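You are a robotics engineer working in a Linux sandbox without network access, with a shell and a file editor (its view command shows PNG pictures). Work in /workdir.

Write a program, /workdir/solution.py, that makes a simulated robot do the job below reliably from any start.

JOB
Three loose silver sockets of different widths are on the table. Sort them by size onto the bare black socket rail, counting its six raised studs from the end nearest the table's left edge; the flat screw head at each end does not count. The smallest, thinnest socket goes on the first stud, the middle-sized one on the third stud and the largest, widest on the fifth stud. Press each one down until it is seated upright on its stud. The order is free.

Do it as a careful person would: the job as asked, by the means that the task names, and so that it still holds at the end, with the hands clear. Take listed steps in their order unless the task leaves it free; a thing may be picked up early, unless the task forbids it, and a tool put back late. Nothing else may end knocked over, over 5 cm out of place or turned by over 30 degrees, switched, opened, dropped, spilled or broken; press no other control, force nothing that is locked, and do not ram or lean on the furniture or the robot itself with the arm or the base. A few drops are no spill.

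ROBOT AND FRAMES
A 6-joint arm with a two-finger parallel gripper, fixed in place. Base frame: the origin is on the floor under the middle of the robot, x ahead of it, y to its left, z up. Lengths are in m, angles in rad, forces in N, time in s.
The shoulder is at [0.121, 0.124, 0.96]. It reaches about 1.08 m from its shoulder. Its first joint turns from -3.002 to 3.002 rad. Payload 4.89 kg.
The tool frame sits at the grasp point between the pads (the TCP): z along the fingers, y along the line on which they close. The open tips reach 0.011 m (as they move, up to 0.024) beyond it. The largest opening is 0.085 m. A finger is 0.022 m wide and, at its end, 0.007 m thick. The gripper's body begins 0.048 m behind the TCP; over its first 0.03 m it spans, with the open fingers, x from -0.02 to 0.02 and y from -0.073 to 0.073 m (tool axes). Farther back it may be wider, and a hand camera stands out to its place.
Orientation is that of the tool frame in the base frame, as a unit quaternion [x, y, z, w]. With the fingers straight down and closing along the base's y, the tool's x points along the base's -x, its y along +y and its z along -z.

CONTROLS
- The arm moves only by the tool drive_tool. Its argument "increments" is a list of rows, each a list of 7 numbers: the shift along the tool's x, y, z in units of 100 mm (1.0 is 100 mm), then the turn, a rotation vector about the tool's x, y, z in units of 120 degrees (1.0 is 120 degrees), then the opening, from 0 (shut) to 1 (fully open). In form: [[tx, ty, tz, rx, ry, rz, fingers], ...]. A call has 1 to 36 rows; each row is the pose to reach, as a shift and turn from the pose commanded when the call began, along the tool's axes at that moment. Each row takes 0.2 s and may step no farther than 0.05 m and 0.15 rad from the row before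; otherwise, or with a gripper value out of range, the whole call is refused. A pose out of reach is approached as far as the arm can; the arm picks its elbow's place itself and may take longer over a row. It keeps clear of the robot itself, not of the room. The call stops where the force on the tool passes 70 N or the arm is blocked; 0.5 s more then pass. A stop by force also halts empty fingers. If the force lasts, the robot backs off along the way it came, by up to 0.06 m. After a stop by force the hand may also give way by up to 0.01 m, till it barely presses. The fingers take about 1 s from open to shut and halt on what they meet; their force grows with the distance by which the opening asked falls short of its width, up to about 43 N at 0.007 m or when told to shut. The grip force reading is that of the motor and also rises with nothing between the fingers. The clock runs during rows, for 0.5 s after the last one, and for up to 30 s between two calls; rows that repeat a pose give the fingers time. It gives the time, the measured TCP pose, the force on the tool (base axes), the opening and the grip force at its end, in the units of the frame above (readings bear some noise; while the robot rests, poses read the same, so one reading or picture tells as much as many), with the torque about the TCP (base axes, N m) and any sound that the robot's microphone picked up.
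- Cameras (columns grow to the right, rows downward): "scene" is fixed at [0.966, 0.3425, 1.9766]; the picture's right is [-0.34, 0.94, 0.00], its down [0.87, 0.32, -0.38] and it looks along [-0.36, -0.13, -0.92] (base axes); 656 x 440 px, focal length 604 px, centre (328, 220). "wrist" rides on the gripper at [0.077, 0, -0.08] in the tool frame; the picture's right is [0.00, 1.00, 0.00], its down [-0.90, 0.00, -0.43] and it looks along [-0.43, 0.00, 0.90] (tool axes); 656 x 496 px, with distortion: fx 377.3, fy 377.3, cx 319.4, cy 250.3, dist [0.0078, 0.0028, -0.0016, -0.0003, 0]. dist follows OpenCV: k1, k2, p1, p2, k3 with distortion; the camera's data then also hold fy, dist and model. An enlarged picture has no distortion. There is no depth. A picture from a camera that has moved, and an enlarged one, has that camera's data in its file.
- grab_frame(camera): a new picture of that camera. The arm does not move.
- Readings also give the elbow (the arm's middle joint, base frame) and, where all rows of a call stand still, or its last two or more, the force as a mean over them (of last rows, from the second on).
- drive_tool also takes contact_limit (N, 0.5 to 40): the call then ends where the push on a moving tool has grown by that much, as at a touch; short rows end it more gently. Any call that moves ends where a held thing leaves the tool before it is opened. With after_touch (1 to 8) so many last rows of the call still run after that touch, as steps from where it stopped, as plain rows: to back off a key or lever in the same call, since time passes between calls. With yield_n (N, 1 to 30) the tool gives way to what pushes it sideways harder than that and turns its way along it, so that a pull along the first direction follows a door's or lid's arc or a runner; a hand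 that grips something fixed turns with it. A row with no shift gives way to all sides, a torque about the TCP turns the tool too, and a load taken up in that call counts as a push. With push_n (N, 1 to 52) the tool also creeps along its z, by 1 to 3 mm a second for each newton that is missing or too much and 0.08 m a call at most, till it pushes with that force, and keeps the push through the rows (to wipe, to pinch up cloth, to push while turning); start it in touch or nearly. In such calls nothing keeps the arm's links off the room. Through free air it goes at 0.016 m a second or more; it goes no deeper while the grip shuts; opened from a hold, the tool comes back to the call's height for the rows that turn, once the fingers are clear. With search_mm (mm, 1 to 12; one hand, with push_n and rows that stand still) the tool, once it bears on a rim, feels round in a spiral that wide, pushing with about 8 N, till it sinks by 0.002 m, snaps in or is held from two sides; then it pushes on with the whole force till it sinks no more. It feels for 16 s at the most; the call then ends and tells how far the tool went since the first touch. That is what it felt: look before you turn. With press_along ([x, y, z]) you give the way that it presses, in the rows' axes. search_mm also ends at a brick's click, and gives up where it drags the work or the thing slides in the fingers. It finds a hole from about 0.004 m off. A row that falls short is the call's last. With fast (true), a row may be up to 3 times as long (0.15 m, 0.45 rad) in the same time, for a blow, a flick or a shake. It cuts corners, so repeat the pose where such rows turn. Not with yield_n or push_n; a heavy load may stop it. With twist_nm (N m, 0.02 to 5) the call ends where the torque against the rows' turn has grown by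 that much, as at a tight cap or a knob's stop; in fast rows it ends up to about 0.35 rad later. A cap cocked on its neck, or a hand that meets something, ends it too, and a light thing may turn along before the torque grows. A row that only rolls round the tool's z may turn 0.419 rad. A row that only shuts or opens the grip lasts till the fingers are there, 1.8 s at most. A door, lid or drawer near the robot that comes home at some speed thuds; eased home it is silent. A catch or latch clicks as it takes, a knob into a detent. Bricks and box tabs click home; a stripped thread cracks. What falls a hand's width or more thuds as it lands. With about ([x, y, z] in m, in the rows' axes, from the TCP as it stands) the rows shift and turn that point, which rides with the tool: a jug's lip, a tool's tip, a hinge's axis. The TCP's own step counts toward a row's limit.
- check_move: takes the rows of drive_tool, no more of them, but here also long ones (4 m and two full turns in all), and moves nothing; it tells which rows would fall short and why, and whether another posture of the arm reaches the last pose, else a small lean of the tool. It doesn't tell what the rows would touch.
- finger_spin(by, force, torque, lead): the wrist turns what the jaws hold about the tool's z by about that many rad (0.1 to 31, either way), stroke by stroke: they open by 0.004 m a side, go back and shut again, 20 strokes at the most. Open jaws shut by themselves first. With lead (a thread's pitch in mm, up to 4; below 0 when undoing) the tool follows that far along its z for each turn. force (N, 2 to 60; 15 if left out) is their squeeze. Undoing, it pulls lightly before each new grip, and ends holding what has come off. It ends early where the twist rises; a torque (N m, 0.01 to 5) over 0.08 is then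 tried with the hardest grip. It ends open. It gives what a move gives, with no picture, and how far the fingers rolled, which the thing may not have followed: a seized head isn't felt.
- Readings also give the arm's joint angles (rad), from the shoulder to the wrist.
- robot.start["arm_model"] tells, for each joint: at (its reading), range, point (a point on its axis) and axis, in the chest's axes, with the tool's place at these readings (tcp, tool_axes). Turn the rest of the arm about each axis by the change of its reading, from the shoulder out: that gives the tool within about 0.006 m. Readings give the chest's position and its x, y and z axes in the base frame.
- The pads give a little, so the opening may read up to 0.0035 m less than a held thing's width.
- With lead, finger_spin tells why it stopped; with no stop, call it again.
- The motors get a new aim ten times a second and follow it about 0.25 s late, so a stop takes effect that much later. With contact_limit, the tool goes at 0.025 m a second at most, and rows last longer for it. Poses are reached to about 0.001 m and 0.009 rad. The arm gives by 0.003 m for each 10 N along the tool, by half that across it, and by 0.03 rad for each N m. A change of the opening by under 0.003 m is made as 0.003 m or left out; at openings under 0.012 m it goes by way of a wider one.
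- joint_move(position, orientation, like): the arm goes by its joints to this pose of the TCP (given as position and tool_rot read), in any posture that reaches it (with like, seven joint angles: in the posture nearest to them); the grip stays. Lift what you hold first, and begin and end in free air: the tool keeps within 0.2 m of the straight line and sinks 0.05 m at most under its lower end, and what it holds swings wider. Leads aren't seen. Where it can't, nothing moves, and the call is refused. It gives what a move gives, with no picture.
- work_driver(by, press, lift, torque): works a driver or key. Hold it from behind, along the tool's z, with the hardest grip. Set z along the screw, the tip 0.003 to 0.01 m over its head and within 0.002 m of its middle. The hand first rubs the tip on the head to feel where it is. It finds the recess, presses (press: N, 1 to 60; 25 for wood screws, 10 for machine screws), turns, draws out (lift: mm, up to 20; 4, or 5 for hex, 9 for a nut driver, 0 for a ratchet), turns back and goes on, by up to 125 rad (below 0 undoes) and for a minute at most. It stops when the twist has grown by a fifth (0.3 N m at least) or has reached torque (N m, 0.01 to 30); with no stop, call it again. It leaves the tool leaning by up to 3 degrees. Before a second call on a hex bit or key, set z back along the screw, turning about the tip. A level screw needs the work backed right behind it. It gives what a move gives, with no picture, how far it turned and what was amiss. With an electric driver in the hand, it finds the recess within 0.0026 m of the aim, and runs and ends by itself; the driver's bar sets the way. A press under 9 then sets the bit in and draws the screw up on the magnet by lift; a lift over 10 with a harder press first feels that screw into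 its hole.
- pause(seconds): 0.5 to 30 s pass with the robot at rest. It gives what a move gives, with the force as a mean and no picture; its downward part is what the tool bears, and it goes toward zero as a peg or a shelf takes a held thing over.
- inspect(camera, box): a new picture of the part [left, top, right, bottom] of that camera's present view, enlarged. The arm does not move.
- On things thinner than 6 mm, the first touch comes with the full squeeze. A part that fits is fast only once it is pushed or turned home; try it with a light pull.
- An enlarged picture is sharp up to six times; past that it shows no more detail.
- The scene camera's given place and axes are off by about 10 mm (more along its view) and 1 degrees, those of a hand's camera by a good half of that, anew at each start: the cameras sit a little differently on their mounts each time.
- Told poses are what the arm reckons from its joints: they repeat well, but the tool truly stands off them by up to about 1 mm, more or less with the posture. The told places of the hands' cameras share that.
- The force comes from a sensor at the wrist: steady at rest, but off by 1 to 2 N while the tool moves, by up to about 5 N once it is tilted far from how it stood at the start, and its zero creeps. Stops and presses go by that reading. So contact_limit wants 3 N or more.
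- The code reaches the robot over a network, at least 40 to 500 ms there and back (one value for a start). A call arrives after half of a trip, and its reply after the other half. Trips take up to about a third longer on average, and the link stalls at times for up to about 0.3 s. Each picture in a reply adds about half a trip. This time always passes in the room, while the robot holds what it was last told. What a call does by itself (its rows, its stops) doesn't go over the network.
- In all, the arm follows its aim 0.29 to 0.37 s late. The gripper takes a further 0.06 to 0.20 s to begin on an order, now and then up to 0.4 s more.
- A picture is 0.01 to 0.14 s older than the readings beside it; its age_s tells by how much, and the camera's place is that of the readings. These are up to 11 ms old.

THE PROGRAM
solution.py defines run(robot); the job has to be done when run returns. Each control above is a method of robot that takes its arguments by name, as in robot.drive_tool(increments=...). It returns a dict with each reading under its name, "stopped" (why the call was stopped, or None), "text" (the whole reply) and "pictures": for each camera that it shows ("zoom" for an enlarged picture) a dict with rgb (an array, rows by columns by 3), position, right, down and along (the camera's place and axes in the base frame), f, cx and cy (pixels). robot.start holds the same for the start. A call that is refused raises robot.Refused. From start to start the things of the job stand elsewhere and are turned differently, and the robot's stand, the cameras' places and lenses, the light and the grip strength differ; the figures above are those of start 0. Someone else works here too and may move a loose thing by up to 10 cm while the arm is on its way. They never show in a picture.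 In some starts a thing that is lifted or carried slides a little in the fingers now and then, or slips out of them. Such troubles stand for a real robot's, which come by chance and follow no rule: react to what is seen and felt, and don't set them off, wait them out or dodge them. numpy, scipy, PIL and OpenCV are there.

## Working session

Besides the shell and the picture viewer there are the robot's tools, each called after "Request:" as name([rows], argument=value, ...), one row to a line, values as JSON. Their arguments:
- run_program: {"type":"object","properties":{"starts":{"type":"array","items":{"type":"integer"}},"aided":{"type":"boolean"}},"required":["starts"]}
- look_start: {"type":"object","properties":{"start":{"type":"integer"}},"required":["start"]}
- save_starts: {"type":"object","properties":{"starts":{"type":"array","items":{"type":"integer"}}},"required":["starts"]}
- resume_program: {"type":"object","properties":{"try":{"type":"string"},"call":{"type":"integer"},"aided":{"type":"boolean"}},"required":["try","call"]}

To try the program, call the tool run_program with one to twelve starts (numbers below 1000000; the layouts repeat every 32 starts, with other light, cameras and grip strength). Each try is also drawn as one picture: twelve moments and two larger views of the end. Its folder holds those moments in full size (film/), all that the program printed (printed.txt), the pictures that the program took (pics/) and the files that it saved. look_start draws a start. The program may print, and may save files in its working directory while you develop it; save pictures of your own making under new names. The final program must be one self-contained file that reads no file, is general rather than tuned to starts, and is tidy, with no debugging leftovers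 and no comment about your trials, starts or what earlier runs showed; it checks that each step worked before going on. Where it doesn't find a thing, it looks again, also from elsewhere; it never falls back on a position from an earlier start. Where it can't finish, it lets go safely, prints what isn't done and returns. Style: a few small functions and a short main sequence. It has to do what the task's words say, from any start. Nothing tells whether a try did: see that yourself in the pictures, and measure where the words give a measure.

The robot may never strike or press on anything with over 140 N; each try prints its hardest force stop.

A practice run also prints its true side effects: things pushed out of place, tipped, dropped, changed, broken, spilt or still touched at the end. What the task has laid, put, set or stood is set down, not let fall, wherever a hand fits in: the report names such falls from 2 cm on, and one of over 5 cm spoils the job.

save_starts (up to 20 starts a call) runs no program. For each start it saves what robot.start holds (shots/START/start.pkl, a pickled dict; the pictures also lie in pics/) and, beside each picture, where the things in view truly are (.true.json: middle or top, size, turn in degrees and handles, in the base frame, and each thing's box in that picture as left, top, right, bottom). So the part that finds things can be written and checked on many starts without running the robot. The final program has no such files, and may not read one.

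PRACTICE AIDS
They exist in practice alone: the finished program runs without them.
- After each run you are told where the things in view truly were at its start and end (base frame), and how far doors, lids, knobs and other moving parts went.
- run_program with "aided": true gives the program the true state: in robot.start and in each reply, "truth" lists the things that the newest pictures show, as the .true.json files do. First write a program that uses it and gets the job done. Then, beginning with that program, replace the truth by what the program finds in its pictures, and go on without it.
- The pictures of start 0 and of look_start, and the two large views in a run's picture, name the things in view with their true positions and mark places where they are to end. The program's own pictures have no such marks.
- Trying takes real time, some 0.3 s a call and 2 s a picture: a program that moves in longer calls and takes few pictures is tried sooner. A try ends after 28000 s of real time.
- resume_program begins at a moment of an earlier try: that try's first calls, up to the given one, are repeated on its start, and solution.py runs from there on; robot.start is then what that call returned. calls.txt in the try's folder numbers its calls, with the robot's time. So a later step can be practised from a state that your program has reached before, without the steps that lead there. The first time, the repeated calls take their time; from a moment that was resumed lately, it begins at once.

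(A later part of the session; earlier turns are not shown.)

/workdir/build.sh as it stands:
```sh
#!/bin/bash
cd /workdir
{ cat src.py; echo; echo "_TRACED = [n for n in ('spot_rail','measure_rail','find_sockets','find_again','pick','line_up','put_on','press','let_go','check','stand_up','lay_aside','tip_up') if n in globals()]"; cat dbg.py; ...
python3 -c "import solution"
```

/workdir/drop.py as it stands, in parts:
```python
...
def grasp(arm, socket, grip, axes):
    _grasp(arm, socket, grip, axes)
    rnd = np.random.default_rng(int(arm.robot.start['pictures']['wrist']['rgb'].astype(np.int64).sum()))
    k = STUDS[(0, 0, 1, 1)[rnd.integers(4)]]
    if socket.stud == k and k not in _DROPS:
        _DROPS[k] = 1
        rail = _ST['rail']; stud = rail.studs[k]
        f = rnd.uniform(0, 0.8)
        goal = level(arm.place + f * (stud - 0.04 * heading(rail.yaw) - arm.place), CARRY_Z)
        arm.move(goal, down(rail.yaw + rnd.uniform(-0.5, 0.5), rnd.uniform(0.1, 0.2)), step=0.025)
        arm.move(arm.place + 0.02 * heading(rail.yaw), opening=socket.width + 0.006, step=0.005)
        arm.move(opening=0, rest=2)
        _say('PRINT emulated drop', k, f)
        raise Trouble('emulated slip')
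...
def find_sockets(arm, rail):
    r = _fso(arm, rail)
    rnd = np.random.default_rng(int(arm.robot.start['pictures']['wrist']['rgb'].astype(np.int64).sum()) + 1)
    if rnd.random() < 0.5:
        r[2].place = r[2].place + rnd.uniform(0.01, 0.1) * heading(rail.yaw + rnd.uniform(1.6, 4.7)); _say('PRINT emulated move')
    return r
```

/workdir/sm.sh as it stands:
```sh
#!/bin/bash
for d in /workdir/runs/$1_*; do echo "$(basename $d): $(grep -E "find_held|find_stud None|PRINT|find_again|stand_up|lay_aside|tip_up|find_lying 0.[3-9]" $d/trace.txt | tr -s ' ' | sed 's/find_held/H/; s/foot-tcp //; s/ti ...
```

View /workdir/m.png

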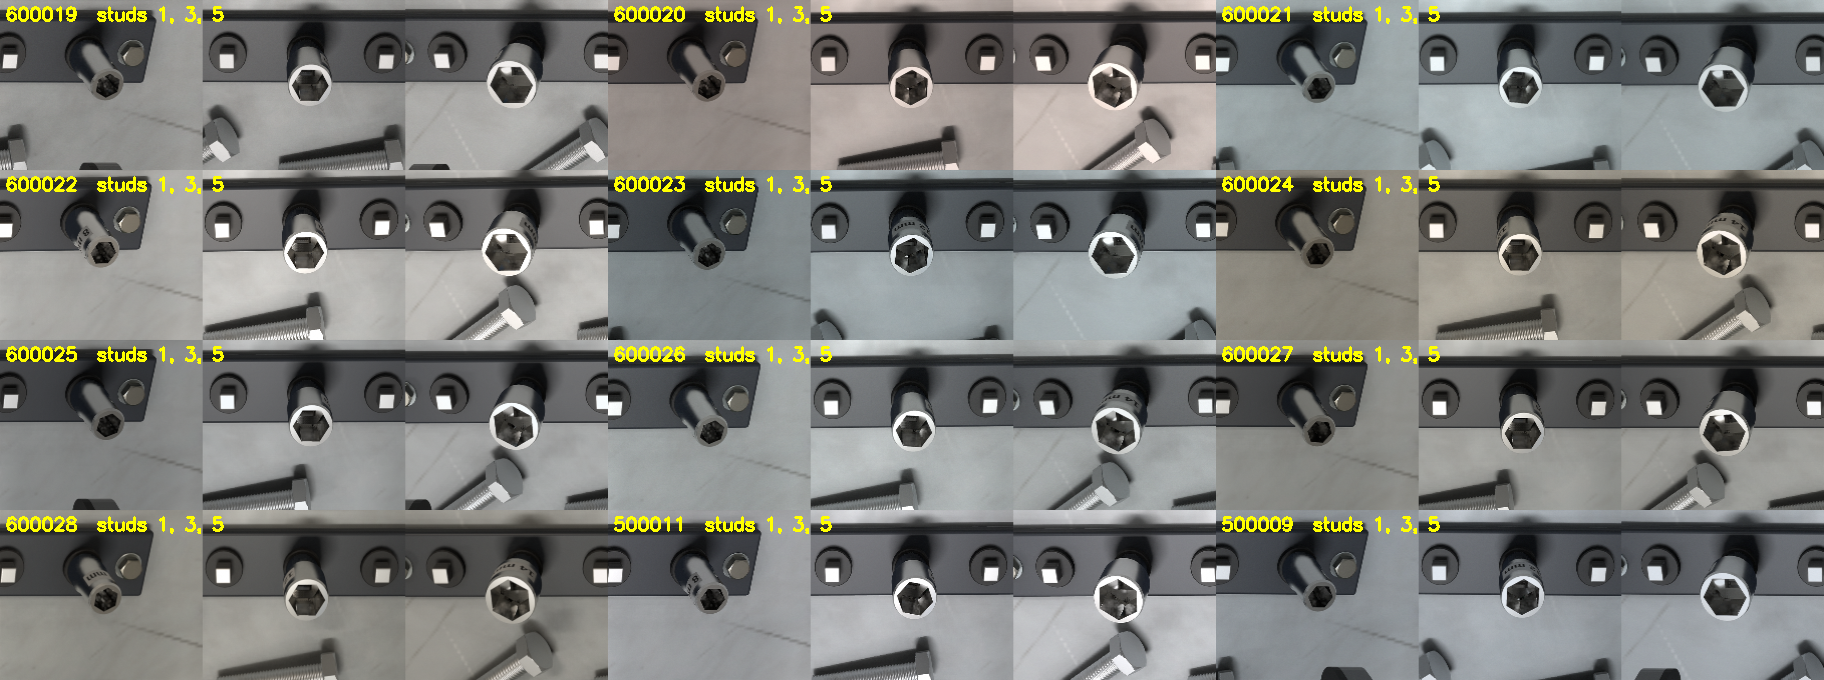

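```bash
cd /workdir; ./build.sh; sed 's/(0, 0, 1, 1)/(2, 2, 2, 2)/; s/f = rnd.uniform(0, 0.8)/rnd = np.random.default_rng(999); f = 0.216/; s/rnd.random() < 0.5/False/' drop.py >> solution.py; sed -i "s/'lay_aside','tip_up')/'lay_aside','tip_up','turn_over')/" solution.py; python3 -c "import solution"
```

```text
(no output)
```

Request:
run_program(starts=[7,18,12], aided=true)

```text
start 7: the program ran to its end; ended at 296 s after 182 calls; force stops 0; side effects: none; picture: runs/031_start7/film.png
truly, at the start (base frame, m): socket middle [0.189, 0.608, 0.732], turned 125.0 degrees; socket stud middle [0.232, 0.812, 0.728], turned 0.0 degrees; socket middle [0.088, 0.713, 0.732], turned 82.0 degrees; socket stud middle [0.298, 0.812, 0.728], turned 0.0 degrees; socket middle [0.228, 0.63, 0.732], turned -76.0 degrees; socket stud middle [0.364, 0.812, 0.728], turned 0.0 degrees
truly, at the end (base frame, m): socket middle [0.232, 0.812, 0.742], turned 91.0 degrees; socket stud middle [0.232, 0.812, 0.728], turned 0.0 degrees; socket middle [0.298, 0.812, 0.742], turned 95.0 degrees; socket stud middle [0.298, 0.812, 0.728], turned 0.0 degrees; socket middle [0.364, 0.812, 0.742], turned -180.0 degrees; socket stud middle [0.364, 0.812, 0.728], turned 0.0 degrees; bolt middle [0.331, 0.865, 0.729], turned 10.0 degrees; bolt middle [0.406, 0.865, 0.729], turned 35.0 degrees; air valve lever middle [0.253, 0.93, 0.927], turned to 0.0 degrees (shut 0.0, open 90.0); nut middle [0.491, 0.795, 0.724], turned 0.0 degrees; air line plug middle [0.455, 0.916, 0.726], turned 0.0 degrees; nut middle [0.519, 0.801, 0.724], turned 25.0 degrees; pressure knob middle [0.17, 0.977, 0.962], turned to 135.0 degrees (shut 0.0, open 270.0); hex key middle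 [0.52, 0.93, 0.722], turned -50.0 degrees; spanner middle [0.08, 0.83, 0.724], turned 8.0 degrees; spanner middle [0.07, 0.775, 0.723], turned 3.0 degrees
truly, parts that move: air valve lever turns from 0 (shut) to 90 (open) degrees: 0 at the start, 0 to 0 on the way, 0 at the end; pressure knob turns from 0 (shut) to 270 (open) degrees: 135 at the start, 135 to 135 on the way, 135 at the end; compressor switch turns from 0 (shut) to 90 (open) degrees: 0 at the start, 0 to 0 on the way, 0 at the end; safety valve ring slides from 0 (shut) to 8 (open) mm: -0 at the start, -0 to -0 on the way, -0 at the end; drain cock turns from 0 (shut) to 90 (open) degrees: 0 at the start, 0 to 0 on the way, 0 at the end
Stud 5: emulated slip.
All three sockets are seated.

start 18: the program ran to its end; ended at 546 s after 256 calls; force stops 0; side effects: none; picture: runs/031_start18/film.png
truly, at the start (base frame, m): socket middle [0.316, 0.543, 0.732], turned 118.0 degrees; socket stud middle [0.282, 0.812, 0.728], turned 0.0 degrees; socket middle [0.165, 0.673, 0.732], turned 154.0 degrees; socket stud middle [0.348, 0.812, 0.728], turned 0.0 degrees; socket middle [0.346, 0.616, 0.732], turned 48.0 degrees; socket stud middle [0.414, 0.812, 0.728], turned 0.0 degrees; spanner middle [0.12, 0.775, 0.723], turned 3.0 degrees; compressor switch middle [0.062, 0.933, 0.908], turned to 0.0 degrees (shut 0.0, open 90.0); spanner middle [0.13, 0.83, 0.724], turned 8.0 degrees
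truly, at the end (base frame, m): socket middle [0.282, 0.812, 0.742], turned 90.0 degrees; socket stud middle [0.282, 0.812, 0.728], turned 0.0 degrees; socket middle [0.348, 0.812, 0.742], turned 180.0 degrees; socket stud middle [0.348, 0.812, 0.728], turned 0.0 degrees; socket middle [0.414, 0.812, 0.742], turned -90.0 degrees; socket stud middle [0.414, 0.812, 0.728], turned 0.0 degrees; bolt middle [0.373, 0.865, 0.729], turned 10.0 degrees; bolt middle [0.448, 0.865, 0.729], turned 35.0 degrees; air valve lever middle [0.303, 0.93, 0.927], turned to 0.0 degrees (shut 0.0, open 90.0); nut middle [0.533, 0.795, 0.724], turned 0.0 degrees; nut middle [0.561, 0.801, 0.724], turned 25.0 degrees; pressure knob middle [0.22, 0.977, 0.962], turned to 135.0 degrees (shut 0.0, open 270.0); spanner middle [0.13, 0.83, 0.724], turned 8.0 degrees; hex key middle [0.57, 0.93, 0.722], turned -50.0 degrees; spanner middle [0.12, 0.775, 0.723], turned 3.0 degrees; drain cock middle [0.12, 0.931, 0.741], turned to 0.0 degrees (shut 0.0, open 90.0)
truly, parts that move: compressor switch turns from 0 (shut) to 90 (open) degrees: 0 at the start, 0 to 0 on the way, 0 at the end; air valve lever turns from 0 (shut) to 90 (open) degrees: 0 at the start, 0 to 0 on the way, 0 at the end; pressure knob turns from 0 (shut) to 270 (open) degrees: 135 at the start, 135 to 135 on the way, 135 at the end; drain cock turns from 0 (shut) to 90 (open) degrees: 0 at the start, 0 to 0 on the way, 0 at the end; safety valve ring slides from 0 (shut) to 8 (open) mm: -0 at the start, -0 to -0 on the way, -0 at the end
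Stud 5: emulated slip.
All three sockets are seated.

start 12: the program ran to its end; ended at 664 s after 271 calls; force stops 0; side effects: none; picture: runs/031_start12/film.png
truly, at the start (base frame, m): socket middle [0.257, 0.645, 0.732], turned 65.0 degrees; socket stud middle [0.232, 0.862, 0.728], turned 0.0 degrees; socket middle [0.075, 0.7, 0.732], turned -133.0 degrees; socket stud middle [0.298, 0.862, 0.728], turned 0.0 degrees; socket middle [0.278, 0.772, 0.732], turned -20.0 degrees; socket stud middle [0.364, 0.862, 0.728], turned 0.0 degrees; spanner middle [0.07, 0.825, 0.723], turned 3.0 degrees; spanner middle [0.08, 0.88, 0.724], turned 8.0 degrees
truly, at the end (base frame, m): socket middle [0.232, 0.862, 0.742], turned 90.0 degrees; socket stud middle [0.232, 0.862, 0.728], turned 0.0 degrees; socket middle [0.298, 0.862, 0.742], turned -89.0 degrees; socket stud middle [0.298, 0.862, 0.728], turned 0.0 degrees; socket middle [0.364, 0.862, 0.742], turned 91.0 degrees; socket stud middle [0.364, 0.862, 0.728], turned 0.0 degrees; bolt middle [0.355, 0.9, 0.729], turned 35.0 degrees; bolt middle [0.28, 0.9, 0.729], turned 10.0 degrees; nut middle [0.44, 0.83, 0.724], turned 0.0 degrees; nut middle [0.468, 0.836, 0.724], turned 25.0 degrees; nut middle [0.496, 0.842, 0.724], turned 50.0 degrees; hex key middle [0.52, 0.98, 0.722], turned -50.0 degrees; spanner middle [0.08, 0.88, 0.724], turned 8.0 degrees; spanner middle [0.07, 0.825, 0.723], turned 3.0 degrees; drain cock middle [0.07, 0.981, 0.741], turned to 0.0 degrees (shut 0.0, open 90.0); washer middle [0.6, 0.85, 0.721], turned 0.0 degrees
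truly, parts that move: drain cock turns from 0 (shut) to 90 (open) degrees: 0 at the start, 0 to 0 on the way, 0 at the end
Stud 5: emulated slip.
All three sockets are seated.
```

```bash
cd /workdir; ./sm.sh 031 3000 | sed 's/ find_lying[^;]*;//g' | cut -c1-400; grep -c turn_over runs/031_*/trace.txt; cp src.py solution.py; cmp solution.py runs/030_start600028/solution.py && echo restored
```

```text
031_start12:  H 0.61 [0.2, -0.2, 34.0] [0.3, 0.3]; H 0.68 [-0.3, -0.4, 34.5] [-0.3, 0.6];PRINT emulated drop 4 0.216;PRINT Stud 5: emulated slip.;find_again [4];stand_up [4];lay_aside [4];tip_up [4]; H 0.69 [0.7, 0.2, 34.4] [-1.4, -0.4];OK; snaps: 15 25 35 
031_start18:  H 0.58 [0.4, 1.0, 34.3] [0.3, 0.3]; H 0.70 [-0.6, 1.1, 34.6] [0.1, 0.5];PRINT emulated drop 4 0.216;PRINT Stud 5: emulated slip.;find_again [4];stand_up [4];lay_aside [4];tip_up [4]; H 0.66 [0.3, 1.3, 34.3] [-0.1, -0.1];OK; snaps: 35 35 25 
031_start7:  H 0.58 [-0.3, -0.5, 34.4] [-0.6, 0.2]; H 0.71 [-0.2, -0.3, 33.6] [-0.2, -0.4];PRINT emulated drop 4 0.216;PRINT Stud 5: emulated slip.;find_again [4];lay_aside [4];stand_up [4];tip_up [4]; H 0.67 [0.6, -0.9, 33.8] [-0.3, 0.7];OK; snaps: 25 25 35 
runs/031_start12/trace.txt:0
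runs/031_start18/trace.txt:0
runs/031_start7/trace.txt:1
restored
```

Request:
run_program(starts=[777001,777013,777030])

```text
start 777001: the program ran to its end; ended at 184 s after 126 calls; force stops 0; side effects: none; picture: runs/032_start777001/film.png
truly, at the start (base frame, m): socket middle [0.179, 0.611, 0.732], turned -104.0 degrees; socket stud middle [0.282, 0.862, 0.728], turned 0.0 degrees; socket middle [0.093, 0.766, 0.732], turned -36.0 degrees; socket stud middle [0.348, 0.862, 0.728], turned 0.0 degrees; socket middle [0.268, 0.641, 0.732], turned 94.0 degrees; socket stud middle [0.414, 0.862, 0.728], turned 0.0 degrees
truly, at the end (base frame, m): socket middle [0.282, 0.862, 0.742], turned -90.0 degrees; socket stud middle [0.282, 0.862, 0.728], turned 0.0 degrees; socket middle [0.348, 0.862, 0.742], turned 0.0 degrees; socket stud middle [0.348, 0.862, 0.728], turned 0.0 degrees; socket middle [0.414, 0.862, 0.742], turned 89.0 degrees; socket stud middle [0.414, 0.862, 0.728], turned 0.0 degrees; bolt middle [0.405, 0.925, 0.729], turned 35.0 degrees; air valve lever middle [0.303, 0.98, 0.927], turned to 0.0 degrees (shut 0.0, open 90.0); bolt middle [0.33, 0.925, 0.729], turned 10.0 degrees; nut middle [0.49, 0.855, 0.724], turned 0.0 degrees; nut middle [0.518, 0.861, 0.724], turned 25.0 degrees; nut middle [0.546, 0.867, 0.724], turned 50.0 degrees; spanner middle [0.13, 0.88, 0.724], turned 8.0 degrees; hex key middle [0.57, 0.98, 0.722], turned -50.0 degrees; spanner middle [0.12, 0.825, 0.723], turned 3.0 degrees; drain cock middle [0.12, 0.981, 0.741], turned to 0.0 degrees (shut 0.0, open 90.0)
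truly, parts that move: air valve lever turns from 0 (shut) to 90 (open) degrees: 0 at the start, 0 to 0 on the way, 0 at the end; drain cock turns from 0 (shut) to 90 (open) degrees: 0 at the start, 0 to 0 on the way, 0 at the end
All three sockets are seated.

start 777013: the program ran to its end; ended at 176 s after 124 calls; force stops 0; side effects: none; picture: runs/032_start777013/film.png
truly, at the start (base frame, m): socket middle [0.474, 0.419, 0.732], turned -161.0 degrees; socket stud middle [0.738, 0.41, 0.728], turned -45.0 degrees; socket middle [0.465, 0.525, 0.732], turned -101.0 degrees; socket stud middle [0.785, 0.363, 0.728], turned -45.0 degrees; socket middle [0.684, 0.391, 0.732], turned 83.0 degrees; socket stud middle [0.832, 0.317, 0.728], turned -45.0 degrees
truly, at the end (base frame, m): socket middle [0.738, 0.41, 0.742], turned -134.0 degrees; socket stud middle [0.738, 0.41, 0.728], turned -45.0 degrees; socket middle [0.785, 0.363, 0.742], turned -135.0 degrees; socket stud middle [0.785, 0.363, 0.728], turned -45.0 degrees; socket middle [0.832, 0.317, 0.742], turned 46.0 degrees; socket stud middle [0.832, 0.317, 0.728], turned -45.0 degrees; bolt middle [0.87, 0.368, 0.729], turned -10.0 degrees; bolt middle [0.817, 0.421, 0.729], turned -35.0 degrees; air valve lever middle [0.837, 0.479, 0.927], turned to 0.0 degrees (shut 0.0, open 90.0); nut middle [0.88, 0.258, 0.724], turned -45.0 degrees; nut middle [0.904, 0.243, 0.724], turned -20.0 degrees; nut middle [0.928, 0.227, 0.724], turned 5.0 degrees; pressure knob middle [0.811, 0.571, 0.962], turned to 135.0 degrees (shut 0.0, open 270.0); spanner middle [0.644, 0.53, 0.724], turned -37.0 degrees; hex key middle [1.025, 0.29, 0.722], turned -95.0 degrees; spanner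 middle [0.598, 0.498, 0.723], turned -42.0 degrees
truly, parts that move: air valve lever turns from 0 (shut) to 90 (open) degrees: 0 at the start, 0 to 0 on the way, 0 at the end; pressure knob turns from 0 (shut) to 270 (open) degrees: 135 at the start, 135 to 135 on the way, 135 at the end; compressor switch turns from 0 (shut) to 90 (open) degrees: 0 at the start, 0 to 0 on the way, 0 at the end; safety valve ring slides from 0 (shut) to 8 (open) mm: -0 at the start, -0 to -0 on the way, -0 at the end; drain cock turns from 0 (shut) to 90 (open) degrees: 0 at the start, 0 to 0 on the way, 0 at the end
All three sockets are seated.

start 777030: the program ran to its end; ended at 156 s after 120 calls; force stops 0; side effects: none; picture: runs/032_start777030/film.png
truly, at the start (base frame, m): socket middle [0.126, 0.593, 0.732], turned 21.0 degrees; socket stud middle [0.282, 0.812, 0.728], turned 0.0 degrees; socket middle [0.071, 0.668, 0.732], turned -101.0 degrees; socket stud middle [0.348, 0.812, 0.728], turned 0.0 degrees; socket middle [0.335, 0.63, 0.732], turned -104.0 degrees; socket stud middle [0.414, 0.812, 0.728], turned 0.0 degrees
truly, at the end (base frame, m): socket middle [0.282, 0.812, 0.742], turned -3.0 degrees; socket stud middle [0.282, 0.812, 0.728], turned 0.0 degrees; socket middle [0.348, 0.812, 0.742], turned -90.0 degrees; socket stud middle [0.348, 0.812, 0.728], turned 0.0 degrees; socket middle [0.414, 0.812, 0.742], turned -90.0 degrees; socket stud middle [0.414, 0.812, 0.728], turned 0.0 degrees; bolt middle [0.405, 0.884, 0.729], turned 35.0 degrees; air valve lever middle [0.303, 0.93, 0.927], turned to 0.0 degrees (shut 0.0, open 90.0); bolt middle [0.33, 0.884, 0.729], turned 10.0 degrees; nut middle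 [0.49, 0.814, 0.724], turned 0.0 degrees; nut middle [0.518, 0.82, 0.724], turned 25.0 degrees; nut middle [0.546, 0.826, 0.724], turned 50.0 degrees; air line plug middle [0.505, 0.916, 0.726], turned 0.0 degrees; pressure knob middle [0.22, 0.977, 0.962], turned to 135.0 degrees (shut 0.0, open 270.0); spanner middle [0.13, 0.83, 0.724], turned 8.0 degrees; spanner middle [0.12, 0.775, 0.723], turned 3.0 degrees
truly, parts that move: air valve lever turns from 0 (shut) to 90 (open) degrees: 0 at the start, 0 to 0 on the way, 0 at the end; pressure knob turns from 0 (shut) to 270 (open) degrees: 135 at the start, 135 to 135 on the way, 135 at the end; drain cock turns from 0 (shut) to 90 (open) degrees: 0 at the start, 0 to 0 on the way, 0 at the end; compressor switch turns from 0 (shut) to 90 (open) degrees: 0 at the start, 0 to 0 on the way, 0 at the end; safety valve ring slides from 0 (shut) to 8 (open) mm: -0 at the start, -0 to -0 on the way, -0 at the end
All three sockets are seated.
```

```bash
cd /workdir; cmp solution.py runs/032_start777001/solution.py && cmp solution.py runs/028_start410013/solution.py && echo final-clean; grep -c -E "_TRACED|emulated|pickle|open\(" solution.py
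```

```text
final-clean
0
```

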